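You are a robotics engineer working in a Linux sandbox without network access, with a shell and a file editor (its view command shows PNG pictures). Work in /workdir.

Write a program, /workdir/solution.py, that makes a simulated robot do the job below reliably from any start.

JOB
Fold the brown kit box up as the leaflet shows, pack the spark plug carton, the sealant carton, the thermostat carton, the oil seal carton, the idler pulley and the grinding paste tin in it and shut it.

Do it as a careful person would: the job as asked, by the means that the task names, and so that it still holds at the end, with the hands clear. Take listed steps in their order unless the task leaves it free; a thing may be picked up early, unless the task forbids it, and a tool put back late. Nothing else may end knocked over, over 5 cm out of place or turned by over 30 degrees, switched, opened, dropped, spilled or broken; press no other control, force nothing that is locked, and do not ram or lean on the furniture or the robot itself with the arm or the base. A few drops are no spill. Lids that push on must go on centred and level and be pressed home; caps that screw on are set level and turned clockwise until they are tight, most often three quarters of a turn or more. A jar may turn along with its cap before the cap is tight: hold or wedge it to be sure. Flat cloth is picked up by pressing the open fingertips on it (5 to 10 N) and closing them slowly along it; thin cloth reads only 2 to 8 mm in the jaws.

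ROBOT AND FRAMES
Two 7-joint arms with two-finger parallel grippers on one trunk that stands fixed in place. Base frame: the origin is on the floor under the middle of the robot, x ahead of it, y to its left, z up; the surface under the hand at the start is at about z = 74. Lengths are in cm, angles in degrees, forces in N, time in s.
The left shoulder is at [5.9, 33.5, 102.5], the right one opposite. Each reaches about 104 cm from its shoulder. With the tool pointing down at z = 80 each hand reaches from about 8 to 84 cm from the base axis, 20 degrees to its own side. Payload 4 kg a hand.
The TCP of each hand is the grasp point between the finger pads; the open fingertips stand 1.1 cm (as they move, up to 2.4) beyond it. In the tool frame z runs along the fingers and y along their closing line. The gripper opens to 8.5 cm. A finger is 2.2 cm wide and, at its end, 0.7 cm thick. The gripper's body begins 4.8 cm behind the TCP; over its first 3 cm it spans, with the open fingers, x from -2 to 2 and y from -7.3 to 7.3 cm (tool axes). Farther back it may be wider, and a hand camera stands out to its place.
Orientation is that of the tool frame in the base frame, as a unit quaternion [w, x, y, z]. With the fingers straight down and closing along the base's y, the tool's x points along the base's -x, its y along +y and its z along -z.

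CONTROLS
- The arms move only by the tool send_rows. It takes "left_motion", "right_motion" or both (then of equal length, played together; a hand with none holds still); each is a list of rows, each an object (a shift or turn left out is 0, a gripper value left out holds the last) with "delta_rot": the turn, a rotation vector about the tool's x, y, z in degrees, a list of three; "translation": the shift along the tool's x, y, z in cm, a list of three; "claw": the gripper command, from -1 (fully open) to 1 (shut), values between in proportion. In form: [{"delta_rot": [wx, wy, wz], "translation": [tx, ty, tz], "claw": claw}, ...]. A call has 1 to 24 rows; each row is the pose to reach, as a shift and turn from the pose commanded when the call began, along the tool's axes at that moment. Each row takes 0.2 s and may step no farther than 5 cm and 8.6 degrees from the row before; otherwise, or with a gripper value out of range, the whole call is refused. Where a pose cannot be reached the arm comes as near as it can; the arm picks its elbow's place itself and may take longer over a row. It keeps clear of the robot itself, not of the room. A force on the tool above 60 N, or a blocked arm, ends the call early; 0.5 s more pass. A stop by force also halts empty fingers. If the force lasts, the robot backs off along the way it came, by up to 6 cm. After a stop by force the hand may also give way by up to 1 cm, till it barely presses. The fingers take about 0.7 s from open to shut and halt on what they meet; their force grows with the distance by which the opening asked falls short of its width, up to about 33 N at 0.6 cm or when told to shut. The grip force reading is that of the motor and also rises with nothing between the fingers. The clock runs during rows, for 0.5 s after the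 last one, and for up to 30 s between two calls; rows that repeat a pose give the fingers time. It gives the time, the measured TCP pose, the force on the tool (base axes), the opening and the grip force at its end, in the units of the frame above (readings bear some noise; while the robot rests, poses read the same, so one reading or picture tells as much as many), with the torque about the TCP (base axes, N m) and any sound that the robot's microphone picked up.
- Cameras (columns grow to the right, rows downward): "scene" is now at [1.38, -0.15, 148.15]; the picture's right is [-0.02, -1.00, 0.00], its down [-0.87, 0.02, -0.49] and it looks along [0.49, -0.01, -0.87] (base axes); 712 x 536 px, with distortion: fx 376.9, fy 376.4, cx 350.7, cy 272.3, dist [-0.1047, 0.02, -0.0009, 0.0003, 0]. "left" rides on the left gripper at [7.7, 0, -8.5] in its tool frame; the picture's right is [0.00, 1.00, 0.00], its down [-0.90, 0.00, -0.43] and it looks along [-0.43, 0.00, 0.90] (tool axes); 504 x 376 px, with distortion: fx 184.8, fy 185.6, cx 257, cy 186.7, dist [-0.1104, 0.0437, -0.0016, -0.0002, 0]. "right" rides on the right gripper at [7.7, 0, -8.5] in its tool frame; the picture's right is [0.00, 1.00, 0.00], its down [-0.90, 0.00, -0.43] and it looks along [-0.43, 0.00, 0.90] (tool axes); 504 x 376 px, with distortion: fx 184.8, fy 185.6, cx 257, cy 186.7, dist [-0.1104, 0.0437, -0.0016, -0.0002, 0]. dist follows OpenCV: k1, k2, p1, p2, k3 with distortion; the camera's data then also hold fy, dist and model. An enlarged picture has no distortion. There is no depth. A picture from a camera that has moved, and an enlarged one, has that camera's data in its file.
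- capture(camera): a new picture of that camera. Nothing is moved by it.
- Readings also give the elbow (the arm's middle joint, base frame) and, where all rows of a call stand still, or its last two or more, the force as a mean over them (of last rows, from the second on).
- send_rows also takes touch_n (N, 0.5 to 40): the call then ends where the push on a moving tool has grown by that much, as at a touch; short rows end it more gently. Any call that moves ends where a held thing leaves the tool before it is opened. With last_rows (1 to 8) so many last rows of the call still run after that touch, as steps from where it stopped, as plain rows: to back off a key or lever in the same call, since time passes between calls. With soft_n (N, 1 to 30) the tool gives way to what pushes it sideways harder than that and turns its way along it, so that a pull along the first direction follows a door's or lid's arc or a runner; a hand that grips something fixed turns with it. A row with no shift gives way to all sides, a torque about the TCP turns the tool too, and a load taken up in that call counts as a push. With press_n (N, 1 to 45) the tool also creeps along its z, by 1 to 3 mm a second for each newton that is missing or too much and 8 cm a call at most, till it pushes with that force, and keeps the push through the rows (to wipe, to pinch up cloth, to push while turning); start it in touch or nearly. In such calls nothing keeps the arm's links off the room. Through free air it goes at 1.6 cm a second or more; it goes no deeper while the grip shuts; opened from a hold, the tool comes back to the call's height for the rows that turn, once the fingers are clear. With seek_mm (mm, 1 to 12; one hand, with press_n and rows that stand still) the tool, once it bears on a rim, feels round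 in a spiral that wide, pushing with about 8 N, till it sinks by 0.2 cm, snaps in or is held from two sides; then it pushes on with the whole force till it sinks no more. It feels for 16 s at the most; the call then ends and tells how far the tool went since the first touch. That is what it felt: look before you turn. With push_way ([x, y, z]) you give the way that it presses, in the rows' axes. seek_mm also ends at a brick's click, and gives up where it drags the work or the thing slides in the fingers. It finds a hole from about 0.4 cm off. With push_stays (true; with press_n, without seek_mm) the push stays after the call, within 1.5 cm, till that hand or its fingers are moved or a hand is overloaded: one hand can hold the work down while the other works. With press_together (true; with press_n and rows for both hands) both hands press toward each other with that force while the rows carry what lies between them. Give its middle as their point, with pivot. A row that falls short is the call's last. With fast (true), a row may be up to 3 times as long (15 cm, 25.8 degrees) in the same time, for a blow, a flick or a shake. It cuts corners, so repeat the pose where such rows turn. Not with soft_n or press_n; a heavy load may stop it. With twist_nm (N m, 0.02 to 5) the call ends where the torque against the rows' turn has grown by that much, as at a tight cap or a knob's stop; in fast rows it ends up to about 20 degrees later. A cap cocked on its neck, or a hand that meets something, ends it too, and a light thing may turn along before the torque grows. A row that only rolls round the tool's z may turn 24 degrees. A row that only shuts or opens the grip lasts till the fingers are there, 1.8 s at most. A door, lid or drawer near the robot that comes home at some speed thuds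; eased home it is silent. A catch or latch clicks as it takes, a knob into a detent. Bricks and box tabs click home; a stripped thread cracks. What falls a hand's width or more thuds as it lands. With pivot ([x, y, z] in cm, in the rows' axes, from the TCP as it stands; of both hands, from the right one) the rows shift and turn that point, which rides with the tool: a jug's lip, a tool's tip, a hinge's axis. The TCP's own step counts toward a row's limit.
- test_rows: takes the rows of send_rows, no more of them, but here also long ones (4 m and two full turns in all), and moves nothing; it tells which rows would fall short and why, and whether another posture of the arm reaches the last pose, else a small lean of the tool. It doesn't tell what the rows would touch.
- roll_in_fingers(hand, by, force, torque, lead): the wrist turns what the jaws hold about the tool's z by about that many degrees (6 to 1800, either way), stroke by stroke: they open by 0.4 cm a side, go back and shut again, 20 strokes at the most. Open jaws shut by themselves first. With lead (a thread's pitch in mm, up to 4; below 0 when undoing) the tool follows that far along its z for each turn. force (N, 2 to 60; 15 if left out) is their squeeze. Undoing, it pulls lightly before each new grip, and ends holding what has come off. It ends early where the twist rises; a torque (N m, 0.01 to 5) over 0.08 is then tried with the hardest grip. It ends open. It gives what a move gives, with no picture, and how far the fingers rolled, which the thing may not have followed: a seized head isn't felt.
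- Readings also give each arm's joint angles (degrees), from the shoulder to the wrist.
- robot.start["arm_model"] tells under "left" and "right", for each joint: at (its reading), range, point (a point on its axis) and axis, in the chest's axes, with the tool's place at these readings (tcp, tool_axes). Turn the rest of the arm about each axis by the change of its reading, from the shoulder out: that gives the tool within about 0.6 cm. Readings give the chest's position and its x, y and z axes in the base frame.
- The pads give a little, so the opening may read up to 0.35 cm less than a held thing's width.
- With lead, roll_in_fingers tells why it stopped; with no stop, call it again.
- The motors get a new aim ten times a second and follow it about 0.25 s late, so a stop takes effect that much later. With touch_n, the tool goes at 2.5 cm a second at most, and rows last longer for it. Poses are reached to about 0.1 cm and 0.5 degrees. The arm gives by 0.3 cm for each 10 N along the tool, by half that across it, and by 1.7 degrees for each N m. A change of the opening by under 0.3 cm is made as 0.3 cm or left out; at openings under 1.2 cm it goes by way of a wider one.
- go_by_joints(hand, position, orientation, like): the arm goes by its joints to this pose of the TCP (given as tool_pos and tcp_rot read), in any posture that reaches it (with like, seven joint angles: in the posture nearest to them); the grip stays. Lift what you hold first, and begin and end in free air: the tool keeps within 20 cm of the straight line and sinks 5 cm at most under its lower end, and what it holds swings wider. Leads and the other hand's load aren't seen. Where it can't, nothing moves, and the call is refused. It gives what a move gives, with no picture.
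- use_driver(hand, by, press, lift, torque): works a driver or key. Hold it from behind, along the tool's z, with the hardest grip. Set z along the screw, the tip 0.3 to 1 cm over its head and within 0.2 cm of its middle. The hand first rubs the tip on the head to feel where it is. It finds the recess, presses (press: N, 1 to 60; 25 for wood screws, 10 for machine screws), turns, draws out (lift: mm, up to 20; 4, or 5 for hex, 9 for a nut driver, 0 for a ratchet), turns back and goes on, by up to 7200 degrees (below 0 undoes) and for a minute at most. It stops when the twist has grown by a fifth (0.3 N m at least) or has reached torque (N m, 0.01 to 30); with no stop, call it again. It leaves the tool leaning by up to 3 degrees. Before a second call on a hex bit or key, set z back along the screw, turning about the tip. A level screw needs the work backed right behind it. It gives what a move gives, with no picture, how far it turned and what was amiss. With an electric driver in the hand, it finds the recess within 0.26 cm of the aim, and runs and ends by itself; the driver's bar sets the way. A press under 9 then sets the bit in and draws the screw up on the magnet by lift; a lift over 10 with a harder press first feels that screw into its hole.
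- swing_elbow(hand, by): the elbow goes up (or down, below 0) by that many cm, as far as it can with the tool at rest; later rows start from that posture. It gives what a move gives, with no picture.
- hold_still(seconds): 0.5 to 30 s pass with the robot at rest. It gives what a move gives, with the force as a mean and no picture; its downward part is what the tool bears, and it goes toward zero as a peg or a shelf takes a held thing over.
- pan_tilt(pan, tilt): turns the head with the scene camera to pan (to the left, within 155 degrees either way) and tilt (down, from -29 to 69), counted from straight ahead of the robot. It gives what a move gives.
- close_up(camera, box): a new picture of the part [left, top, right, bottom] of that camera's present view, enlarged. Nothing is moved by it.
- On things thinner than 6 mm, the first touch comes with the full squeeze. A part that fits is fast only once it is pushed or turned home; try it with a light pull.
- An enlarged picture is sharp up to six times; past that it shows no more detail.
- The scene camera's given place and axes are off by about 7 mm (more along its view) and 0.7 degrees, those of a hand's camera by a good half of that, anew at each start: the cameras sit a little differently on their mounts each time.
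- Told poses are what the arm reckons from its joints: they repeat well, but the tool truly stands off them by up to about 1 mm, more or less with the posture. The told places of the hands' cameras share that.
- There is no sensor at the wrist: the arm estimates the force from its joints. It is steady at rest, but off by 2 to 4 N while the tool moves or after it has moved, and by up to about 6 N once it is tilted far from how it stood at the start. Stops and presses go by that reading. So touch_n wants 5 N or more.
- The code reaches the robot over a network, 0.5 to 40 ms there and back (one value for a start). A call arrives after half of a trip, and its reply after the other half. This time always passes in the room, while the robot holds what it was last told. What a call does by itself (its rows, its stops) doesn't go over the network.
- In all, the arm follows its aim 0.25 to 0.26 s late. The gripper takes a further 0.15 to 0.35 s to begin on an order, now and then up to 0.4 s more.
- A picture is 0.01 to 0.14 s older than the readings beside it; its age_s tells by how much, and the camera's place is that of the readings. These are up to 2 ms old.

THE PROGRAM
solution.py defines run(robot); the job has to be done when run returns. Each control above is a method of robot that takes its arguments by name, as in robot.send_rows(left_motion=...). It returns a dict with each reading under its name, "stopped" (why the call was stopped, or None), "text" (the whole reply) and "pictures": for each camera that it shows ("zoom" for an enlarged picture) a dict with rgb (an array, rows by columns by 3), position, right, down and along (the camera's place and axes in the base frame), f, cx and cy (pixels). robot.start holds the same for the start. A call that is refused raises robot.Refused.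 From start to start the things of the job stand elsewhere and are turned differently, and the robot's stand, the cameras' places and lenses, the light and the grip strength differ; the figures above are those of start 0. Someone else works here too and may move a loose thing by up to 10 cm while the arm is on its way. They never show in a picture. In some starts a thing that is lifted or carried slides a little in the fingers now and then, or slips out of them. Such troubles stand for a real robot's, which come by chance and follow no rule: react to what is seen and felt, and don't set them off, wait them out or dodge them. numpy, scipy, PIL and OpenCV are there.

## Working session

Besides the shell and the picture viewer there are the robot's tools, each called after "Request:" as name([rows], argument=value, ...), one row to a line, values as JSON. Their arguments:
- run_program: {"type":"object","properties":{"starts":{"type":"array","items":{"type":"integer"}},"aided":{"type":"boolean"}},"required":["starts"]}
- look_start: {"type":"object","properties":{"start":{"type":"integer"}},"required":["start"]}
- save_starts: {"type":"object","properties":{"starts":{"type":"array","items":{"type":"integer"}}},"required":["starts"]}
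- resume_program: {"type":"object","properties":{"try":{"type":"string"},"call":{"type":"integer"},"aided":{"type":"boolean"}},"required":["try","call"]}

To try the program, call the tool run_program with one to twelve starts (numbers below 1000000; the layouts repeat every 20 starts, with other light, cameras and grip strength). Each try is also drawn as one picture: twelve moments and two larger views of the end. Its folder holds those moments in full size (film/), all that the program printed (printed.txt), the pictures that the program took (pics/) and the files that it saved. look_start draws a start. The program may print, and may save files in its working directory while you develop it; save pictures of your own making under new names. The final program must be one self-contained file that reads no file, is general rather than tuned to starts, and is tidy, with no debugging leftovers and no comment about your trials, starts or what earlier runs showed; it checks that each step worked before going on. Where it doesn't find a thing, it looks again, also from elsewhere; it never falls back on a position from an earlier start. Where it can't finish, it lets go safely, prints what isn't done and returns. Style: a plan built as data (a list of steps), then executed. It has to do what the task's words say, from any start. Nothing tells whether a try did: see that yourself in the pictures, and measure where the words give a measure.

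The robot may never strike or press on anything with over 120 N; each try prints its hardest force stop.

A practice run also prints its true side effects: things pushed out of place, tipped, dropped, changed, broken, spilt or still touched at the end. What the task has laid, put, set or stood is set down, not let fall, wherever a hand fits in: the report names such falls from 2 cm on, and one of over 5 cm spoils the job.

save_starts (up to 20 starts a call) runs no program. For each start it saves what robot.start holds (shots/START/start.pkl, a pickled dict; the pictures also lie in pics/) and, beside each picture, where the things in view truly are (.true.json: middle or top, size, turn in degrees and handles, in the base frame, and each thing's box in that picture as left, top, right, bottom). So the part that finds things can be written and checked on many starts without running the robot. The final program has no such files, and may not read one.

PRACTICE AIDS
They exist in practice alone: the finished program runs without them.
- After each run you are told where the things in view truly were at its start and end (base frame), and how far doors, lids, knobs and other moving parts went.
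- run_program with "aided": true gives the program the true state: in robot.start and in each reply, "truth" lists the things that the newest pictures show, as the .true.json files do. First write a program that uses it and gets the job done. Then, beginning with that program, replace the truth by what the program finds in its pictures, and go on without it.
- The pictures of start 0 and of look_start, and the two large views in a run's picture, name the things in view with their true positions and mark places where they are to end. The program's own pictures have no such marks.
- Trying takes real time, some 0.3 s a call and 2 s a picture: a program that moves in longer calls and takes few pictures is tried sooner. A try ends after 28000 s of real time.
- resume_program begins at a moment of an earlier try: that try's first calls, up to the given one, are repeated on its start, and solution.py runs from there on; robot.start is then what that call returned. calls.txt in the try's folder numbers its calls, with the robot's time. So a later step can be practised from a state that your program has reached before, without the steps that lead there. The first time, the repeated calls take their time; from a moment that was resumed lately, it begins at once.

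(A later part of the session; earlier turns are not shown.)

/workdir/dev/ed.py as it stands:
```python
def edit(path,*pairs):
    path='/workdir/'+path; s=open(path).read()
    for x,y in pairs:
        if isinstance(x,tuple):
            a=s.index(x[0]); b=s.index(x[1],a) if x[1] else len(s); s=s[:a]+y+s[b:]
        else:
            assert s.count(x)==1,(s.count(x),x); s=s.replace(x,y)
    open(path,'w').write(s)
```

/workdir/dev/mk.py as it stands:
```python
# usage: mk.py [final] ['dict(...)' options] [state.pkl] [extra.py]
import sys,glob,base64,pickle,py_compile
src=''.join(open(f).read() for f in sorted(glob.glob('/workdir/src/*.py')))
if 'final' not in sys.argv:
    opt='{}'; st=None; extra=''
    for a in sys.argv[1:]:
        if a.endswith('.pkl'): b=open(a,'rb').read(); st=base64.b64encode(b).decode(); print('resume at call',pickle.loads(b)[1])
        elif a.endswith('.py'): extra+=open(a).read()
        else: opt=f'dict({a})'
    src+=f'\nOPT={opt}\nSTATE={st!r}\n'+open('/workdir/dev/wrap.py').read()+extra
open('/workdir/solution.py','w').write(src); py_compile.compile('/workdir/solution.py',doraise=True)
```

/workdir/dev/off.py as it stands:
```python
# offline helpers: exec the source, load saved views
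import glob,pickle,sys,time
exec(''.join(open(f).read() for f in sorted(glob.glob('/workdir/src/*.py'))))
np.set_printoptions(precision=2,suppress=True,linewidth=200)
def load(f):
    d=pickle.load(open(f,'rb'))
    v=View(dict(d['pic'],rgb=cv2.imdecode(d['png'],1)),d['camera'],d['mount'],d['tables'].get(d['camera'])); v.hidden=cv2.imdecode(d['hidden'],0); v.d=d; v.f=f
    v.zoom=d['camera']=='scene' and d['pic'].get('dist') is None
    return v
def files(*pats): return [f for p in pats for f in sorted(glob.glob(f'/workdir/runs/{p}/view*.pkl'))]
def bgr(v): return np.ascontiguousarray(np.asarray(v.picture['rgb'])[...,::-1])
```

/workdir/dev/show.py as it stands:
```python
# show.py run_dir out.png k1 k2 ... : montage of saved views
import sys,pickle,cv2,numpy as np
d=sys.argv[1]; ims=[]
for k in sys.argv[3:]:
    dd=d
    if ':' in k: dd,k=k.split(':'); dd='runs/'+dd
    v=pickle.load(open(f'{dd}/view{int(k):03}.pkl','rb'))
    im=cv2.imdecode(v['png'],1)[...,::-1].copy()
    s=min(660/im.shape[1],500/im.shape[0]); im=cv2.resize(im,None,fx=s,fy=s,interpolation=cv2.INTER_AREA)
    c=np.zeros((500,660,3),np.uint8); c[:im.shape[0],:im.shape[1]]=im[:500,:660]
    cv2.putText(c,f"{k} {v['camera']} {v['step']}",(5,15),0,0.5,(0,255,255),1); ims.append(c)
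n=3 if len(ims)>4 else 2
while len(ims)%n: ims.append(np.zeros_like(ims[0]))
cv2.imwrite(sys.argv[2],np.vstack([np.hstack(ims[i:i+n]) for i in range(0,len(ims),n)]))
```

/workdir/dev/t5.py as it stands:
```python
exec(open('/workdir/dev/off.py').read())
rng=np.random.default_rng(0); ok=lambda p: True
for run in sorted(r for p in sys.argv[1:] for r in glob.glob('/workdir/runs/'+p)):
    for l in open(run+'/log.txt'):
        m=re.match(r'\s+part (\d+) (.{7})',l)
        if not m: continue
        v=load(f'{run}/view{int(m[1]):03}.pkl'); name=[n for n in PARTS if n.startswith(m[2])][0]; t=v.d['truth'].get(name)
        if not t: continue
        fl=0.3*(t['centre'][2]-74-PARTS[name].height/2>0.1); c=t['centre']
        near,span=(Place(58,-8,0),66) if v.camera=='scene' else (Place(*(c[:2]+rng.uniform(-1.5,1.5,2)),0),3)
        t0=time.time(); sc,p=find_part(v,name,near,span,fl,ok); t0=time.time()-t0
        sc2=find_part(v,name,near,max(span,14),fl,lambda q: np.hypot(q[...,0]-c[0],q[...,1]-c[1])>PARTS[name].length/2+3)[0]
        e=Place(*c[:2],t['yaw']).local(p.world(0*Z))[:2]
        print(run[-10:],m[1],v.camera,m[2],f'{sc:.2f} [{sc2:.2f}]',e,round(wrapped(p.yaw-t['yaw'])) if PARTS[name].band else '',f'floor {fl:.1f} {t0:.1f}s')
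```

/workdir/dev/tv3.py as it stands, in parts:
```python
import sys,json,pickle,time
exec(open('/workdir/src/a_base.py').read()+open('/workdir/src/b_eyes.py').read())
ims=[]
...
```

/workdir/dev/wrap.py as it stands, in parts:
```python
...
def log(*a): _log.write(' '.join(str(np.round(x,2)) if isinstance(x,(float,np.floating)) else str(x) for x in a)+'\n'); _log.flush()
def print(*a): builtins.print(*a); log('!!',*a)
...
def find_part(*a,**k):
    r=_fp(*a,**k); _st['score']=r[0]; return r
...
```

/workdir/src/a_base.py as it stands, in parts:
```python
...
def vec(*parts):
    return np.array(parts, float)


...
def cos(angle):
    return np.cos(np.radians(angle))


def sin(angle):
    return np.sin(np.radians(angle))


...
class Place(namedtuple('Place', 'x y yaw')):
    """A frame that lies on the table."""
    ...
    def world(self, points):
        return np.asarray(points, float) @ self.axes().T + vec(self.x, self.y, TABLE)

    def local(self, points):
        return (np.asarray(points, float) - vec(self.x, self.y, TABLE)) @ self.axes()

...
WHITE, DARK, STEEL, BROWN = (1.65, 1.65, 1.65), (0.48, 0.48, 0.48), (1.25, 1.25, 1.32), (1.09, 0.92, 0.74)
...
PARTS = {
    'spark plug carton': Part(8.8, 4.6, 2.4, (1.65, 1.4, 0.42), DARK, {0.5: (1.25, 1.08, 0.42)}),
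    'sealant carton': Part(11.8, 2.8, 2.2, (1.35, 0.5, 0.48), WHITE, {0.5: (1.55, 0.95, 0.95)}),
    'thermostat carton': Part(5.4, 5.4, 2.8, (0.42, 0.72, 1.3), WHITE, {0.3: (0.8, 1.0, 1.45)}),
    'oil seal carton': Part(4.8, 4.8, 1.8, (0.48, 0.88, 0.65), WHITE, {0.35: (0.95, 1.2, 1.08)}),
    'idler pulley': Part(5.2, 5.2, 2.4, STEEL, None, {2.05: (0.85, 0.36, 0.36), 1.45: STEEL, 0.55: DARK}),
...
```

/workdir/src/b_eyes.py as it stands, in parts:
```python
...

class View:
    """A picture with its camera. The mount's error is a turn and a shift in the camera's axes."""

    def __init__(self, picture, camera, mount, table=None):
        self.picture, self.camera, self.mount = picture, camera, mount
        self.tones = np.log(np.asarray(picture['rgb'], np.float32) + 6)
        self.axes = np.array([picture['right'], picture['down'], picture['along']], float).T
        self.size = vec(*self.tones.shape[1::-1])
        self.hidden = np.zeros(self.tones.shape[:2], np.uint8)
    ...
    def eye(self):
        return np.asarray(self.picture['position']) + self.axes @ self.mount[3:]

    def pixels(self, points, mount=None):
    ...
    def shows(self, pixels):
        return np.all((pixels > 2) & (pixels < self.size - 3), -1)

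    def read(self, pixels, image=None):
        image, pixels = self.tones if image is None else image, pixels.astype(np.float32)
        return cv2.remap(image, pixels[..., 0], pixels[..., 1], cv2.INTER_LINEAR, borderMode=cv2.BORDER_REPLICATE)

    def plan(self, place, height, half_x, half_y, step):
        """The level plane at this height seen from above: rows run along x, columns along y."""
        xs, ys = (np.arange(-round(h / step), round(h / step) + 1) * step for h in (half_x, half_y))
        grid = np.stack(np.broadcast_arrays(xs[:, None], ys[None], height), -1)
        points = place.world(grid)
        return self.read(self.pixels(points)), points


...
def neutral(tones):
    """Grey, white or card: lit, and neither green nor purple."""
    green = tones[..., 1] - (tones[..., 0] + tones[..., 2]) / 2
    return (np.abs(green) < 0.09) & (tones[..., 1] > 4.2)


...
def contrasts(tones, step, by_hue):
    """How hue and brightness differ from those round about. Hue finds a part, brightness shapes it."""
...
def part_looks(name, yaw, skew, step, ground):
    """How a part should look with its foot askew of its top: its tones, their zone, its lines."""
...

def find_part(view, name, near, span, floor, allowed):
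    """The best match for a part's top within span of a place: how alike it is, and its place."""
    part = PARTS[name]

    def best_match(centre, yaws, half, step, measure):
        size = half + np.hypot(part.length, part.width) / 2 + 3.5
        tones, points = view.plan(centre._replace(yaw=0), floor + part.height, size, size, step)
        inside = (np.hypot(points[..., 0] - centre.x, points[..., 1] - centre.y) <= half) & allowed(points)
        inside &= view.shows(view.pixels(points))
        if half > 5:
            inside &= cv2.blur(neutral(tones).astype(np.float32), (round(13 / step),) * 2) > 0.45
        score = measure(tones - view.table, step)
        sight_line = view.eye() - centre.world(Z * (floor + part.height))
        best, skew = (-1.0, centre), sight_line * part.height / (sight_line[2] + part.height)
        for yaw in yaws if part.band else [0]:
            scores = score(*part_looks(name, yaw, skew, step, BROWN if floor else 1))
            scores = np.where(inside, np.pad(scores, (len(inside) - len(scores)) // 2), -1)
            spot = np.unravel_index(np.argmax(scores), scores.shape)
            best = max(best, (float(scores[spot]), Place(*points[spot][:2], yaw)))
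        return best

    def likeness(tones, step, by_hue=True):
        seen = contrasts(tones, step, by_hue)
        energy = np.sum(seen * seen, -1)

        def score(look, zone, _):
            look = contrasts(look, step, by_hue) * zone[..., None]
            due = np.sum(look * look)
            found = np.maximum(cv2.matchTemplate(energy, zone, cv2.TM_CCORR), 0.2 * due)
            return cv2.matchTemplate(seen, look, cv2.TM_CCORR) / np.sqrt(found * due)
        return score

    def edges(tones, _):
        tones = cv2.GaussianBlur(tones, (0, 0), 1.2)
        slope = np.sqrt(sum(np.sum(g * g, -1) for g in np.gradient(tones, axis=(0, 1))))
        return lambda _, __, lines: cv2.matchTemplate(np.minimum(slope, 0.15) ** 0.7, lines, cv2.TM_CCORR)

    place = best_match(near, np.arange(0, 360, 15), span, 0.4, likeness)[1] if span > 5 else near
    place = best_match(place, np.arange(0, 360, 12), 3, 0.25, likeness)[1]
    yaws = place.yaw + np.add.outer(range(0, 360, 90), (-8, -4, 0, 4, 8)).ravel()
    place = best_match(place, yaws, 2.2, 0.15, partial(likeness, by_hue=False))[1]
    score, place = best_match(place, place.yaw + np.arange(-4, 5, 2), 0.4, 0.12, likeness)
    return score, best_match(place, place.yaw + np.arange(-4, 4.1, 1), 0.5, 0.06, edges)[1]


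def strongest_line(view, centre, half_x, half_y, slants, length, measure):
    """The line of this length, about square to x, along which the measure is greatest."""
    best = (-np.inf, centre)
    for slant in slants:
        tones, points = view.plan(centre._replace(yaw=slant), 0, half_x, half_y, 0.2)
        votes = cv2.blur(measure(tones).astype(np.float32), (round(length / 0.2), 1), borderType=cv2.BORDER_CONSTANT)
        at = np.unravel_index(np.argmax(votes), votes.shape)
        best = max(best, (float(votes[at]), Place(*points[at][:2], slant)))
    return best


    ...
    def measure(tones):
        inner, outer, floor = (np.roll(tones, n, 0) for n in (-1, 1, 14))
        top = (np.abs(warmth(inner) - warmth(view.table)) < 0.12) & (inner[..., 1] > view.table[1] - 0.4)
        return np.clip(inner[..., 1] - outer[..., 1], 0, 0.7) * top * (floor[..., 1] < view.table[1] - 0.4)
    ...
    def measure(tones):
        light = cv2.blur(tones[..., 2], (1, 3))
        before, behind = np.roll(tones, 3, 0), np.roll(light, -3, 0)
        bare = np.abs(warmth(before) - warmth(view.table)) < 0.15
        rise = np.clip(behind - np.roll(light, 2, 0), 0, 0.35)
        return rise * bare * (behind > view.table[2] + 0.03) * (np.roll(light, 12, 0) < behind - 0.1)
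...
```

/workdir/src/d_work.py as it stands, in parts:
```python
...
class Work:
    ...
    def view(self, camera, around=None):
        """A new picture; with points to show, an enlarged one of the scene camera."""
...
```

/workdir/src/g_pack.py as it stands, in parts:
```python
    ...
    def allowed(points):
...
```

View /tmp/a.png

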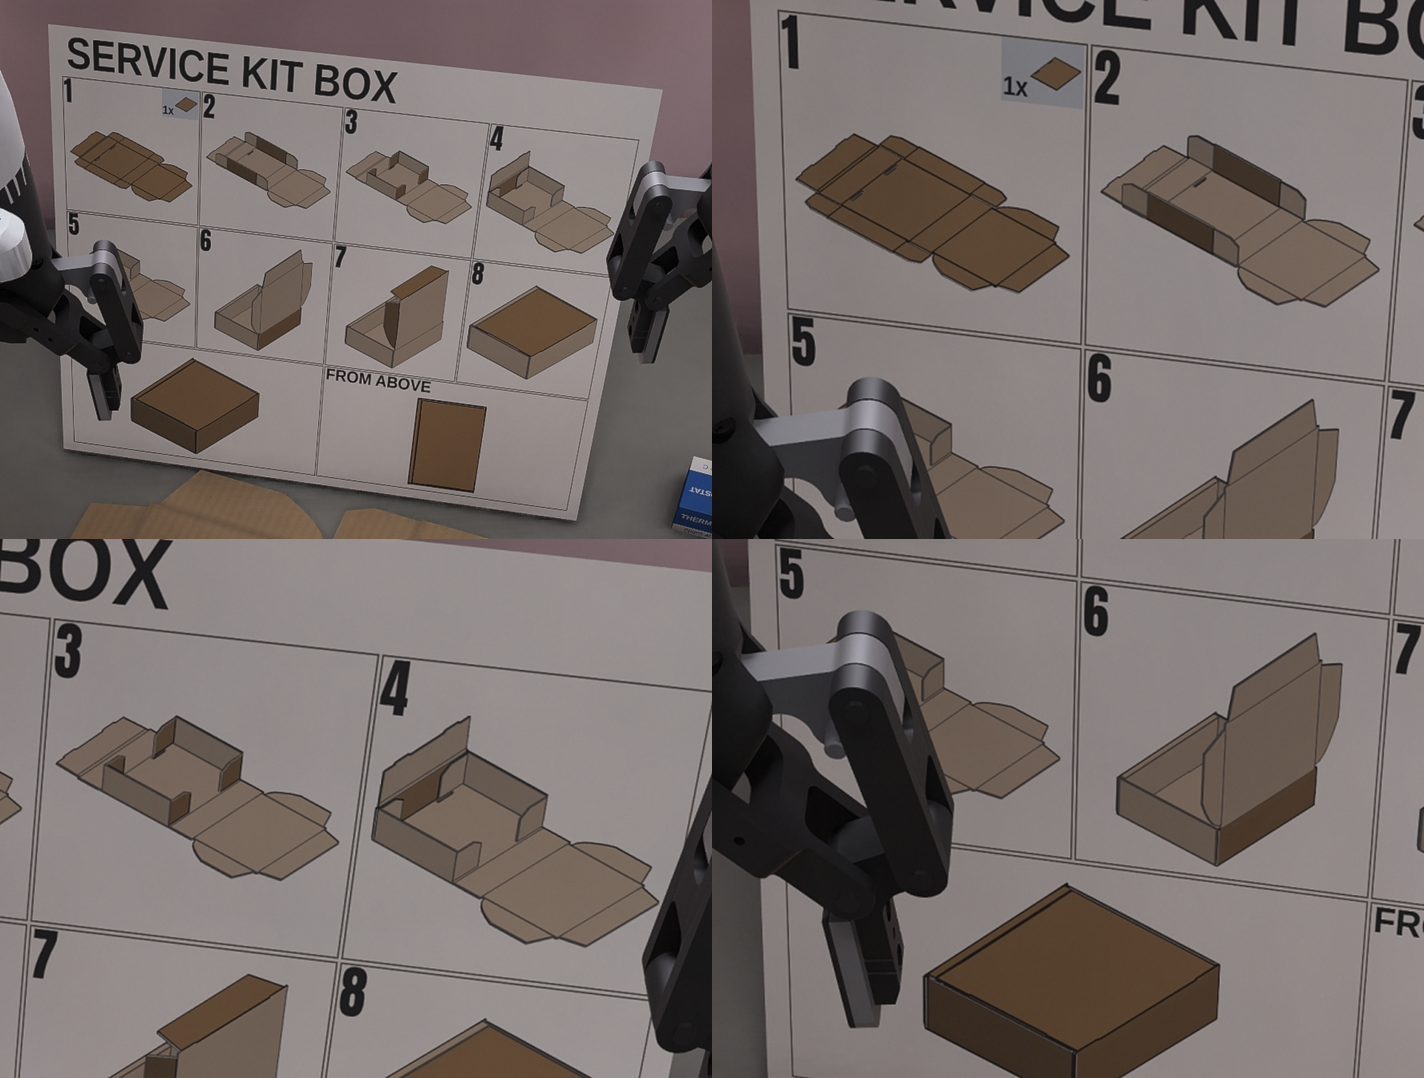

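```bash
cd /workdir; python3 dev/show.py x /tmp/a.png 062_start124:8 062_start124:13 062_start127:34 062_start127:36; grep -n -A12 "#14" runs/062_start127/log.txt | cut -c1-200; sed -n '99,112p' runs/062_start127/calls.txt | cut -c1-200
```

```text
59:#14 roll the front wall over the ears call 98 t=204
60-    look 34 agree 1.00 moved [0.02 0.01 0.02] err [0.06 0.13 0.19]
61-!! roll the front wall over the ears: the inner wall is not in the fingers
62-    look 36 agree 0.99 moved [ 0.14  0.14 -0.37] err [0.   0.17 0.26]
63-    part 35 spark p True score 0.78 at [60.9 42.1] err [ 0.1  0.1 -2. ] z1.2 tilt 0
64-    part 35 sealant True score 0.85 at [46.8 43.7] err [-0.1 -0.1  0. ] z1.1 tilt 0
65-    part 35 thermos True score 0.77 at [ 56.  -33.6] err [0.  0.5 0. ] z1.4 tilt 0
66-    part 35 oil sea True score 0.79 at [ 77.6 -23.6] err [0.1 0.5 1. ] z0.9 tilt 0
67-    part 35 idler p True score 0.71 at [ 71.5 -31.5] err [-0.1  0.5  0. ] z1.2 tilt 0
68-    part 35 grindin True score 0.79 at [61.8 33. ] err [0.  0.2 0. ] z1.2 tilt 0
69-    look 37 agree 1.00 moved [ 0.02 -0.02  0.02] err [0.02 0.15 0.3 ]
70-    130 282s FW=90 wt=86 iw=94 nw=89 nfe=90 nbe=88 fw=89 ffe=90 |r tip[ 4.5 -7.8  1.7] F[ 1. -5.  2.] w1.55 heard: click, click 
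71-    look 38 agree 1.00 moved [-0.    0.41  1.85] err [0.02 0.06 0.25]
99 208.7 s send_rows
100 208.7 s close_up
101 212.3 s send_rows
102 213.2 s send_rows
103 217.4 s send_rows
104 219.9 s send_rows
105 223.4 s send_rows
106 225.1 s send_rows
107 226.8 s send_rows
108 230.1 s send_rows
109 232.4 s send_rows
110 232.4 s capture
111 232.5 s close_up
112 239.0 s send_rows
```

View /tmp/a.png

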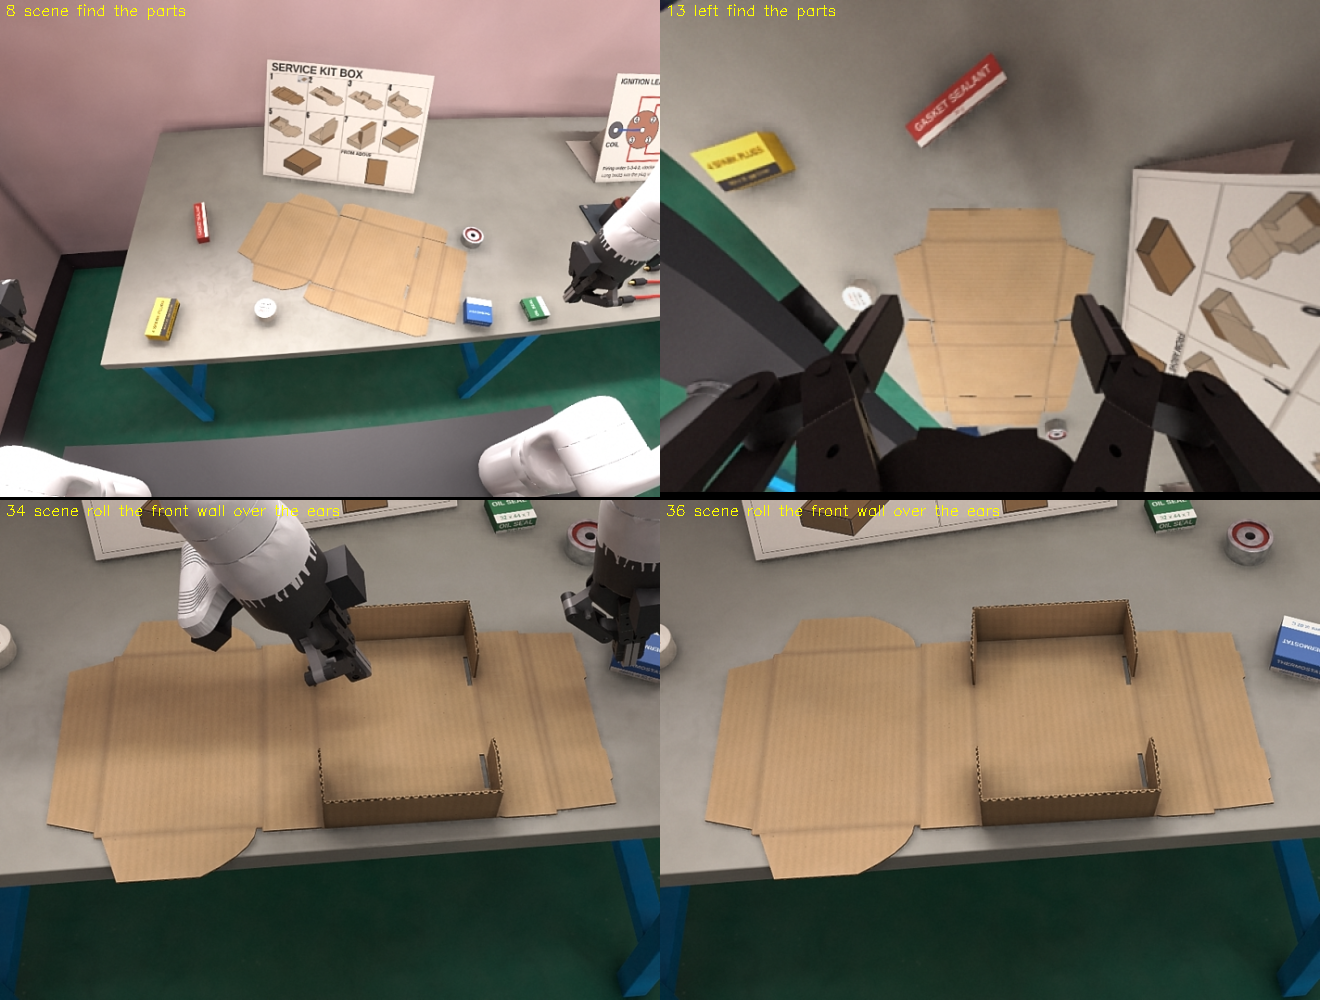

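```bash
cd /workdir; python3 dev/mk.py "verbose=['front'],last=14" runs/062_start127/state14.pkl; cat > /tmp/t.py <<'E'
exec(open('/workdir/dev/off.py').read())
v=load('/workdir/runs/062_start124/view008.pkl'); ok=lambda p: True
print(np.exp(v.table))
for name in PARTS:
    c=v.d['truth'][name]['centre']
    print(name,find_part(v,name,Place(58,-8,0),66,0,ok),find_part(v,name,Place(*c[:2],0),3,0,ok)[0],c)
    tones,_=v.plan(Place(c[0],c[1],v.d['truth'][name]['yaw']),PARTS[name].height,0.8,PARTS[name].width/2,0.5); print(np.exp(tones.mean(0)-v.table).T)
E
python3 /tmp/t.py
```

```text
resume at call 98
[191.61 181.24 170.  ]
spark plug carton (0.4196678102016449, Place(x=np.float64(32.769999999999996), y=np.float64(-34.730000000000004), yaw=np.float64(75.0))) 0.6893208026885986 [41.2, 30.6, 75.2]
[[0.8  0.8  0.63 1.36 1.36 1.34 1.2  1.36 1.36 1.24 1.1 ]
 [0.71 0.76 0.59 1.44 1.44 1.39 1.17 1.44 1.44 1.26 1.08]
 [0.5  0.69 0.46 1.07 0.99 0.92 0.69 0.96 0.96 1.   1.07]]
sealant carton (0.8151597380638123, Place(x=np.float64(67.86999999999999), y=np.float64(24.49), yaw=np.float64(10.0))) 0.8151597380638123 [67.9, 24.8, 75.1]
[[1.35 1.33 1.01 1.23 1.19 0.9  0.72]
 [1.38 1.13 0.44 0.76 0.72 0.51 0.67]
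 [1.42 1.15 0.42 0.75 0.71 0.5  0.66]]
thermostat carton (0.8033033013343811, Place(x=np.float64(37.099999999999994), y=np.float64(-36.690000000000005), yaw=np.float64(74.0))) 0.8033033013343811 [37.0, -36.9, 75.4]
[[1.36 1.36 1.34 0.63 0.56 0.55 0.87 0.68 0.54 0.54 0.57]
 [1.44 1.44 1.44 0.9  0.9  0.87 1.14 0.97 0.88 0.88 0.85]
 [1.53 1.53 1.54 1.36 1.48 1.44 1.51 1.41 1.46 1.47 1.36]]
oil seal carton (0.8143022656440735, Place(x=np.float64(36.830000000000005), y=np.float64(-50.34), yaw=np.float64(4.0))) 0.8136333227157593 [36.8, -50.5, 74.9]
[[1.07 1.36 1.35 1.17 0.54 0.53 0.87 0.82 0.52 0.52 0.49]
 [1.09 1.44 1.44 1.36 0.95 0.96 1.23 1.18 0.96 0.97 0.81]
 [1.1  1.52 1.53 1.38 0.72 0.72 1.08 1.02 0.72 0.72 0.63]]
idler pulley (0.7207372188568115, Place(x=np.float64(57.440000000000005), y=np.float64(-42.089999999999996), yaw=0)) 0.7327870726585388 [57.4, -42.1, 75.2]
[[1.15 0.73 0.76 1.26 1.2  0.62 0.95 1.35 1.04 1.2  0.95]
 [1.15 0.55 0.5  1.2  1.23 0.64 0.99 1.38 0.93 1.16 0.96]
 [1.21 0.59 0.54 1.29 1.33 0.7  1.07 1.47 0.99 1.24 1.  ]]
grinding paste tin (0.5399027466773987, Place(x=np.float64(7.469999999999994), y=np.float64(-29.75), yaw=0)) 0.5317237973213196 [41.6, 8.5, 75.2]
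[[0.81 1.23 1.36 1.36 1.35 1.35 1.36 1.23 1.36 1.36 1.23]
 [0.78 1.28 1.44 1.44 1.4  1.43 1.44 1.29 1.44 1.43 1.25]
 [0.76 1.32 1.53 1.53 1.48 1.52 1.53 1.37 1.53 1.51 1.28]]
```

Request:
resume_program(try="062_start127", call=98, aided=true)

```text
start 127: the program ran to its end; ended at 255 s after 23 calls; force stops 0; side effects: none; picture: runs/063_start127/film.png
truly, at the start (base frame, cm): brown kit box middle [55.9, 3.7, 74.1], turned 34.0 degrees; spark plug carton middle [60.8, 42.0, 75.2], turned -91.0 degrees; brown kit box inside top [55.8, 3.9, 74.3], turned 34.0 degrees; sealant carton middle [46.9, 43.8, 75.1], turned 68.0 degrees; thermostat carton middle [50.4, -29.0, 75.4], turned 66.0 degrees; oil seal carton middle [77.5, -24.1, 74.9], turned -83.0 degrees; idler pulley middle [71.6, -32.0, 75.2], turned 51.0 degrees; grinding paste tin middle [61.8, 32.8, 75.2], turned 26.0 degrees; brown kit box left front ear middle [51.0, -12.7, 74.1], turned to -0.0 degrees (shut 90.0, open 0.0); brown kit box lid middle [44.0, 21.2, 74.1], turned to -0.0 degrees (shut 90.0, open 0.0); brown kit box right lid wing middle [53.9, 28.4, 74.1], turned to 0.0 degrees (shut 90.0, open 0.0); brown kit box front wall middle [62.1, -5.2, 74.1], turned to -0.0 degrees (shut 90.0, open 0.0); brown kit box left side middle [45.0, -3.8, 74.1], turned to 0.0 degrees (shut 90.0, open 0.0); brown kit box wall top middle [63.7, -7.7, 74.1], turned to -0.0 degrees (shut 90.0, open 0.0); brown kit box inner wall middle [65.4, -10.1, 74.1], turned to -0.0 degrees (shut 90.0, open 0.0); brown kit box lid flap middle [38.4, 29.3, 74.1], turned to 0.0 degrees (shut 90.0, open 0.0)
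truly, at the end (base frame, cm): brown kit box middle [49.8, -7.8, 74.1], turned 1.0 degrees; spark plug carton middle [60.8, 42.0, 75.2], turned -91.0 degrees; brown kit box inside top [49.8, -7.6, 74.3], turned 1.0 degrees; sealant carton middle [46.9, 43.8, 75.1], turned 68.0 degrees; thermostat carton middle [56.0, -34.1, 75.4], turned 66.0 degrees; oil seal carton middle [77.5, -24.1, 74.9], turned -83.0 degrees; idler pulley middle [71.6, -32.0, 75.2], turned 51.0 degrees; grinding paste tin middle [61.8, 32.8, 75.2], turned 26.0 degrees; brown kit box lid flap middle [49.5, 23.2, 74.2], turned to 0.0 degrees (shut 90.0, open 0.0); brown kit box wall top middle [49.9, -15.7, 79.5], turned to 82.7 degrees (shut 90.0, open 0.0); brown kit box front wall middle [49.9, -16.0, 76.8], turned to 89.5 degrees (shut 90.0, open 0.0); brown kit box lid middle [49.6, 13.3, 74.1], turned to 0.0 degrees (shut 90.0, open 0.0); brown kit box inner wall middle [49.9, -15.3, 76.9], turned to 96.5 degrees (shut 90.0, open 0.0); brown kit box left front ear middle [42.1, -15.7, 76.9], turned to 89.6 degrees (shut 90.0, open 0.0); brown kit box right front ear middle [57.7, -15.6, 76.9], turned to 89.6 degrees (shut 90.0, open 0.0); brown kit box right lid wing middle [61.8, 13.8, 74.2], turned to 0.1 degrees (shut 90.0, open 0.0)
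truly, parts that move: brown kit box left front ear turns from 90 (shut) to 0 (open) degrees: -0 at the start, -77.2 to 159.6 on the way, 89.6 at the end; brown kit box lid turns from 90 (shut) to 0 (open) degrees: -0 at the start, -0.1 to -0 on the way, 0 at the end; brown kit box right lid wing turns from 90 (shut) to 0 (open) degrees: 0 at the start, 0 to 0.1 on the way, 0.1 at the end; brown kit box front wall turns from 90 (shut) to 0 (open) degrees: -0 at the start, -0.1 to 90.5 on the way, 89.5 at the end; brown kit box left side turns from 90 (shut) to 0 (open) degrees: 0 at the start, 0 to 160.7 on the way, 88.8 at the end; brown kit box wall top turns from 90 (shut) to 0 (open) degrees: -0 at the start, -1.5 to 82.7 on the way, 82.7 at the end; brown kit box inner wall turns from 90 (shut) to 0 (open) degrees: -0 at the start, -0 to 134.2 on the way, 96.5 at the end; brown kit box lid flap turns from 90 (shut) to 0 (open) degrees: 0 at the start, 0 to 0 on the way, 0 at the end
```

```bash
cd /workdir; cat runs/063_start127/log.txt | cut -c1-220
```

```text
#14 roll the front wall over the ears call 98 t=204
    99 209s nw=88 nbe=88 fw=88 fbe=87 |l tip[0.  3.6 9. ] F[-1.  0.  2.] w0.00 |r tip[  0.  -20.7   9. ] F[ 1.  1. -0.] w0.00 
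    look 1 agree 1.00 moved [0.02 0.01 0.02] err [0.06 0.13 0.19]
    101 212s nw=88 nbe=88 fw=88 fbe=87 |l tip[-0.   3.5  1.5] F[ 1. -1.  4.] w0.00 |r tip[ -0.1 -20.8   1.5] F[0. 2. 1.] w0.00 
    102 213s nw=88 nbe=88 fw=88 fbe=87 |l tip[0.1 3.4 0.7] F[-4.  5. 31.] w0.00 
    103 217s wt=11 iw=51 nw=88 nbe=88 fw=88 fbe=87 |r tip[  0.  -16.9   4.5] F[ -1. -11.  12.] w0.00 
    104 220s FW=6 wt=13 iw=60 nw=88 nbe=88 fw=88 fbe=87 |r tip[ -0.  -16.2   3.3] F[ 1. -6.  2.] w0.00 
    105 223s wt=3 iw=86 nfe=88 nbe=88 ffe=88 fbe=87 |r tip[ -0.  -14.1   3.2] F[1. 2. 1.] w0.31 
    106 226s FW=83 iw=27 nfe=89 nbe=88 ffe=89 fbe=87 |r tip[-0. -8.  9.] F[ 1. -5. -4.] w0.31 
    107 230s FW=40 iw=59 nbe=88 fw=88 ffe=88 fbe=87 |r tip[  4.4 -15.7   5.6] F[1. 1. 2.] w4.99 
    108 233s FW=88 iw=66 nbe=88 fw=88 ffe=89 fbe=87 |r tip[ 4.5 -7.5  6. ] F[ 2. -2.  5.] w3.19 
    109 235s FW=90 wt=8 iw=134 nbe=88 fw=88 ffe=90 fbe=87 |r tip[ 4.5 -7.3  3.7] F[1. 0. 3.] w2.08 stopped in row 8 (right hand): the held thing left the tool; the commanded pose is now the
    110 237s FW=90 wt=23 iw=132 nbe=88 fw=88 ffe=90 fbe=87 |l tip[0.3 3.5 0.7] F[-4.  7. 31.] w0.00 |r tip[ 4.7 -7.2  2.3] F[ 1. -1. 16.] w2.29 
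    111 239s FW=90 wt=26 iw=130 nw=88 nfe=90 nbe=88 fw=88 ffe=90 |l tip[-6.5  3.9  7.9] F[ 2. -1.  1.] w0.00 
    112 241s FW=90 wt=30 iw=129 nw=88 nfe=90 nbe=88 fw=88 ffe=90 |l tip[-6.5 -8.3  6.1] F[-6.  8. 44.] w0.00 
    113 244s FW=90 wt=59 iw=120 nw=89 nfe=90 nbe=88 fw=89 ffe=90 |r tip[ 4.7 -8.   1.7] F[ 5. -3.  5.] w0.96 
    114 245s FW=89 wt=74 iw=97 nw=89 nfe=90 nbe=88 fw=89 ffe=90 |r tip[ 4.7 -7.8  1.6] F[ 3. -4.  4.] w1.71 
    115 248s FW=90 wt=71 iw=109 nw=89 nfe=90 nbe=88 fw=89 ffe=90 |r tip[ 4.7 -8.   1.6] F[ 2. -3.  6.] w0.96 
    116 249s FW=90 wt=83 iw=96 nw=89 nfe=90 nbe=88 fw=89 ffe=90 |r tip[ 4.6 -7.8  1.5] F[ 2. -3.  2.] w1.55 heard: click, click 
    117 250s FW=90 wt=83 iw=96 nw=89 nfe=90 nbe=88 fw=89 ffe=90 |l tip[-6.4  4.   9. ] F[ 0. -1.  2.] w0.00 
    118 252s FW=90 wt=83 iw=96 nw=89 nbe=88 fw=89 ffe=90 |r tip[ 4.5 -6.3  8. ] F[ 2. -0.  0.] w4.03 
    119 255s FW=90 wt=83 iw=96 nfe=90 ffe=90 |l tip[ 0.2 34.  13.9] F[-1. -1.  1.] w0.00 |r tip[  0.1 -23.   14.1] F[1. 1. 0.] w4.03 
    look 2 agree 1.00 moved [0.06 0.43 1.28] err [0.02 0.06 0.02]
    hinge 2 front wall true 89.5 seen 89.0 | FW=90 wt=83 iw=96 nfe=90 ffe=90
    joint margin (14, 'r2') force 44.96
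END 255.3 FW=90 wt=83 iw=96 nfe=90 ffe=90
```

```bash
cd /workdir; cat > /tmp/t.py <<'E'
exec(open('/workdir/dev/off.py').read())
v=load('/workdir/runs/062_start124/view008.pkl'); ok=lambda p: True
tones,points=v.plan(Place(58,-8,0),2.4,45,66,0.2)
n=neutral(tones); b=cv2.blur(n.astype(np.float32),(65,65))>0.45
im=np.clip(np.exp(tones)-6,0,255).astype(np.uint8)[...,::-1]
cv2.imwrite('/tmp/a.png',np.hstack([im[::-1,::-1],(np.dstack([n,b,b])*255).astype(np.uint8)[::-1,::-1]]))
E
python3 /tmp/t.py
```

```text
(no output)
```

View /tmp/a.png

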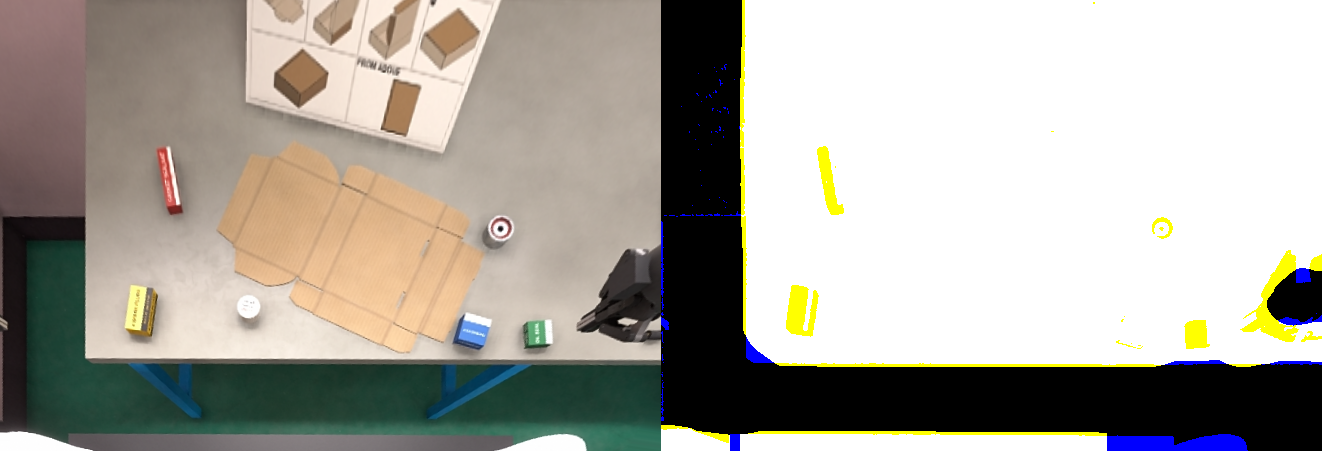

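```bash
cd /workdir; python3 - <<'E'
import sys,pickle; sys.path.insert(0,'dev')
d=pickle.load(open('runs/062_start123/view069.pkl','rb'))
for k in ('oil seal carton','idler pulley','sealant carton'): print(d['truth'].get(k))
from ed import edit
edit('src/b_eyes.py',
(("def find_part(","    def likeness("),'''def find_part(view, name, near, span, floor, allowed):
    """The best match for a part's top within span of a place: how alike it is, and its place."""
    part = PARTS[name]

    def matches(centre, yaws, half, step, measure, count=1):
        size = half + np.hypot(part.length, part.width) / 2 + 3.5
        tones, points = view.plan(centre._replace(yaw=0), floor + part.height, size, size, step)
        inside = (np.hypot(points[..., 0] - centre.x, points[..., 1] - centre.y) <= half) & allowed(points)
        inside &= view.shows(view.pixels(points))
        if half > 5:
            inside &= cv2.blur(neutral(tones).astype(np.float32), (round(13 / step),) * 2) > 0.45
        score, yaws = measure(tones - view.table, step), yaws if part.band else [0]
        sight_line = view.eye() - centre.world(Z * (floor + part.height))
        skew = sight_line * part.height / (sight_line[2] + part.height)
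        scores = np.array([score(*part_looks(name, yaw, skew, step, BROWN if floor else 1)) for yaw in yaws])
        best, turns = (np.pad(a, (len(inside) - len(a)) // 2) for a in (scores.max(0), scores.argmax(0)))
        for _ in range(count):
            spot = np.unravel_index(np.argmax(best * inside), best.shape)
            yield (float(best[spot]), Place(*points[spot][:2], yaws[turns[spot]])) if inside[spot] else (0.0, centre)
            inside &= np.linalg.norm(points - points[spot], axis=-1) > 4

'''),
("            look = contrasts(look, step, by_hue) * zone[..., None]\n","            look = contrasts(np.minimum(look, GLARE - view.table), step, by_hue) * zone[..., None]\n"),
(("    place = best_match(near,","def strongest_line"),'''    def refined(place):
        _, place = next(matches(place, np.arange(0, 360, 12), 3, 0.25, likeness))
        yaws = place.yaw + np.add.outer(range(0, 360, 90), (-8, -4, 0, 4, 8)).ravel()
        _, place = next(matches(place, yaws, 2.2, 0.15, partial(likeness, by_hue=False)))
        return next(matches(place, place.yaw + np.arange(-4, 5, 2), 0.4, 0.12, likeness))

    guesses = matches(near, np.arange(0, 360, 15), span, 0.4, likeness, 4) if span > 5 else [(0, near)]
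    score, place = max(refined(guess) for _, guess in guesses)
    return score, next(matches(place, place.yaw + np.arange(-4, 4.1, 1), 0.5, 0.06, edges))[1]


'''),
("class View:","GLARE = np.log(255 + 6)\n\n\nclass View:"))
E
sed -i 's/^        if not t: continue/        if not t or (v.f,name) in seen or t["tilt"]>5: continue\n        seen.add((v.f,name))/; s/^rng=/seen=set(); rng=/' dev/t5.py
cat > dev/t5s.py <<'E'
import re,sys,numpy as np
R={}
for l in sys.stdin:
    m=re.match(r'(\S+) (\d+) (\w+) (.{7}) (\S+) \[(\S+)\] \[(.*?)\] (\S*) floor (\S+) (\S+)s',l)
    if not m: print(l); continue
    e=np.hypot(*map(float,m[7].split()))
    if e>(0.4 if m[3]!='scene' else 1.0) or (m[8] and abs(float(m[8]))>3): print(l.strip())
    R.setdefault((m[4],m[3]=='scene',m[9]),[]).append((float(m[5]),float(m[6]),e,float(m[10])))
for k,x in sorted(R.items()): x=np.array(x); print(k,len(x),'true',np.sort(x[:,0])[:3],'false',np.sort(x[:,1])[-3:],'t',x[:,3].max())
E
(python3 dev/t5.py '062_start12[123]' > /tmp/o1.txt & python3 dev/t5.py '062_start12[467]' > /tmp/o2.txt; wait); cat /tmp/o1.txt /tmp/o2.txt | python3 dev/t5s.py
```

```text
{'name': 'oil seal carton', 'centre': [68.9, -42.3, 74.9], 'size': [4.8, 4.8, 1.8], 'yaw': -153.0, 'tilt': 0, 'foot_top_z': [74.0, 75.8]}
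{'name': 'idler pulley', 'centre': [44.5, -5.1, 75.5], 'size': [5.2, 5.2, 2.4], 'yaw': -90.0, 'tilt': 0, 'foot_top_z': [74.3, 76.7]}
{'name': 'sealant carton', 'centre': [54.2, -4.0, 75.4], 'size': [11.8, 2.8, 2.2], 'yaw': 1.0, 'tilt': 0, 'foot_top_z': [74.3, 76.5]}
2_start124 10 right spark p 0.07 [0.39] [-0.19 -2.46] -140 floor 0.0 0.3s
2_start124 12 right grindin 0.34 [0.41] [ 0.75 -1.28]  floor 0.0 0.0s
2_start124 23 right spark p 0.12 [0.26] [-3.46 -2.62] 142 floor 0.0 0.3s
('grindin', False, '0.0') 10 true [0.34 0.59 0.68] false [0.45 0.48 0.51] t 0.0
('grindin', False, '0.3') 17 true [0.53 0.54 0.54] false [0.47 0.47 0.48] t 0.0
('grindin', True, '0.0') 13 true [0.56 0.65 0.73] false [0.53 0.57 0.57] t 0.2
('idler p', False, '0.0') 10 true [0.66 0.82 0.83] false [0.13 0.14 0.17] t 0.0
('idler p', False, '0.3') 17 true [0.59 0.61 0.65] false [0.18 0.2  0.2 ] t 0.0
('idler p', True, '0.0') 13 true [0.62 0.62 0.64] false [0.31 0.39 0.39] t 0.2
('oil sea', False, '0.0') 9 true [0.64 0.78 0.8 ] false [0.37 0.4  0.41] t 0.2
('oil sea', False, '0.3') 11 true [0.81 0.81 0.82] false [0.51 0.52 0.52] t 0.2
('oil sea', True, '0.0') 14 true [0.79 0.79 0.8 ] false [0.53 0.55 0.56] t 1.3
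('sealant', False, '0.0') 10 true [0.73 0.83 0.83] false [0.36 0.46 0.51] t 0.4
('sealant', False, '0.3') 17 true [0.67 0.67 0.68] false [0.5  0.5  0.51] t 0.4
('sealant', True, '0.0') 13 true [0.7  0.7  0.75] false [0.43 0.44 0.54] t 1.8
('spark p', False, '0.0') 16 true [0.07 0.12 0.7 ] false [0.33 0.34 0.39] t 0.3
('spark p', False, '0.3') 17 true [0.63 0.63 0.65] false [0.32 0.32 0.32] t 0.3
('spark p', True, '0.0') 13 true [0.69 0.7  0.71] false [0.41 0.41 0.43] t 1.5
('thermos', False, '0.0') 10 true [0.79 0.83 0.84] false [0.32 0.41 0.53] t 0.3
('thermos', False, '0.3') 17 true [0.71 0.71 0.71] false [0.34 0.37 0.41] t 0.3
('thermos', True, '0.0') 13 true [0.77 0.77 0.77] false [0.38 0.45 0.46] t 1.3
```

```bash
cd /workdir; cat > dev/t7.py <<'E'
exec(open('/workdir/dev/off.py').read())
name='grinding paste tin'; items=[]
for run in sorted(r for p in sys.argv[1:] for r in glob.glob('/workdir/runs/'+p)):
    for k in sorted({int(m[1]) for l in open(run+'/log.txt') if (m:=re.match(r'\s+part (\d+) grind',l))}):
        v=load(f'{run}/view{k:03}.pkl'); t=v.d['truth'].get(name)
        if t: items.append((v,t))
def ring(v,p,fl):
    tones,_=v.plan(p._replace(yaw=0),fl+2.5,3.2,3.2,0.1); g=cv2.GaussianBlur(tones[...,2],(0,0),0.8)
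    a=np.arange(0,360,10)[:,None]; f=lambda r: cv2.remap(g,(32+10*r*sin(a)).astype(np.float32),(32+10*r*cos(a)).astype(np.float32),1)[:,0]
    d=f(2.0)-f(2.6); return np.percentile(d,15),np.mean(d>0.05)
for v,t in items:
    c=t['centre']; fl=0.3*(c[2]-74-1.25>0.1); E=Place(*v.d['edge']); L=Place(*v.d['leaflet'])
    def ok(q):
        b,a,_=np.moveaxis(L.local(q),-1,0); return ((b<0)|(np.abs(a)>21))&(E.local(q)[...,0]>-1)
    near,span=(Place(58,-8,0),66) if v.camera=='scene' else (Place(*c[:2],0),14)
    s,p=find_part(v,name,near,span,fl,ok); s2,p2=find_part(v,name,near,span,fl,lambda q: ok(q)&(np.hypot(q[...,0]-c[0],q[...,1]-c[1])>5))
    print(v.f[-22:-4],v.camera[0],fl,f'{s:.2f} {np.hypot(p.x-c[0],p.y-c[1]):.1f}',np.array(ring(v,p,fl)),f'| {s2:.2f}',np.array(ring(v,p2,fl)),vec(*p2[:2]).round())
E
python3 dev/t7.py '062_start12[1247]' '059_start105'
```

```text
Traceback (most recent call last):
  File "/workdir/dev/t7.py", line 12, in <module>
    c=t['centre']; fl=0.3*(c[2]-74-1.25>0.1); E=Place(*v.d['edge']); L=Place(*v.d['leaflet'])
                                                ~~~~~^^^^^^^^^^^^^^
TypeError: __main__.Place() argument after * must be an iterable, not NoneType
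```

```bash
cd /workdir; sed -i "s/        if t: items.append/        if t and v.d['edge']: items.append/" dev/t7.py; python3 dev/t7.py '062_start12[1247]' '059_start105'
```

```text
9_start105/view063 l 0.0 0.77 0.1 [0.48 1.  ] | 0.46 [-0.01  0.42] [36. 19.]
9_start105/view065 r 0.3 0.76 0.1 [0.91 1.  ] | 0.45 [0.01 0.67] [ 60. -21.]
9_start105/view066 r 0.3 0.55 0.0 [1.01 1.  ] | 0.43 [-0.01  0.22] [66. -3.]
2_start121/view008 s 0.0 0.82 0.2 [0.56 1.  ] | 0.53 [-0.01  0.53] [72.  5.]
2_start121/view017 s 0.0 0.82 0.2 [0.57 1.  ] | 0.53 [-0.01  0.53] [72.  5.]
2_start121/view070 l 0.0 0.77 0.1 [0.51 1.  ] | 0.51 [-0.    0.47] [32. 26.]
2_start121/view072 r 0.3 0.79 0.3 [1.06 1.  ] | 0.43 [-0.09  0.61] [ 54. -13.]
2_start121/view073 r 0.3 0.56 0.3 [1.16 1.  ] | 0.43 [-0.06  0.56] [ 54. -13.]
2_start121/view077 r 0.3 0.44 6.4 [-0.1   0.67] | 0.44 [-0.1   0.67] [ 54. -13.]
2_start122/view008 s 0.0 0.79 0.1 [0.47 1.  ] | 0.49 [-0.    0.36] [ 35. -61.]
2_start122/view013 s 0.0 0.79 0.1 [0.48 1.  ] | 0.52 [-0.01  0.39] [ 43. -60.]
2_start122/view066 l 0.0 0.72 0.1 [0.51 1.  ] | 0.38 [-0.02  0.39] [48. 15.]
2_start122/view068 r 0.3 0.80 0.2 [0.98 1.  ] | 0.40 [-0.02  0.58] [ 49. -19.]
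2_start122/view069 r 0.3 0.60 0.2 [1.29 1.  ] | 0.38 [-0.01  0.53] [ 49. -19.]
2_start122/view073 r 0.3 0.59 0.2 [1.28 1.  ] | 0.46 [-0.01  0.64] [ 41. -17.]
2_start124/view008 s 0.0 0.56 0.2 [0.19 1.  ] | 0.48 [-0.    0.47] [ 75. -29.]
2_start124/view012 r 0.0 0.41 7.3 [-0.01  0.36] | 0.41 [-0.01  0.36] [42.  1.]
2_start124/view013 l 0.0 0.59 0.1 [0.25 1.  ] | 0.44 [-0.01  0.28] [37. 13.]
2_start124/view016 l 0.0 0.68 0.0 [0.41 1.  ] | 0.42 [0.   0.25] [35. 10.]
2_start124/view017 l 0.0 0.70 0.1 [0.35 1.  ] | 0.41 [-0.02  0.61] [35. 28.]
2_start124/view021 s 0.0 0.65 0.3 [0.21 1.  ] | 0.48 [-0.    0.47] [ 75. -29.]
2_start124/view075 l 0.0 0.72 0.1 [0.45 1.  ] | 0.42 [-0.01  0.5 ] [39.  4.]
2_start124/view077 r 0.3 0.79 0.2 [1.07 1.  ] | 0.46 [0.   0.61] [ 59. -14.]
2_start124/view078 r 0.3 0.54 0.1 [1.02 1.  ] | 0.45 [-0.01  0.64] [ 59. -14.]
2_start124/view082 r 0.3 0.54 0.1 [1.04 1.  ] | 0.46 [-0.01  0.61] [ 59. -14.]
2_start127/view008 s 0.0 0.79 0.2 [0.48 1.  ] | 0.52 [0.   0.39] [ 43. -59.]
2_start127/view015 s 0.0 0.79 0.2 [0.47 1.  ] | 0.52 [0.   0.39] [ 43. -58.]
2_start127/view035 s 0.0 0.79 0.2 [0.49 1.  ] | 0.52 [0.   0.39] [ 43. -59.]
2_start127/view071 l 0.0 0.78 0.1 [0.51 1.  ] | 0.48 [-0.01  0.39] [74. 28.]
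2_start127/view073 r 0.3 0.83 0.1 [0.97 1.  ] | 0.47 [0.02 0.78] [ 58. -10.]
2_start127/view074 r 0.3 0.62 0.3 [1.18 1.  ] | 0.45 [0.   0.69] [ 58. -12.]
2_start127/view078 r 0.3 0.62 0.2 [1.17 1.  ] | 0.46 [-0.06  0.5 ] [ 58. -12.]
```

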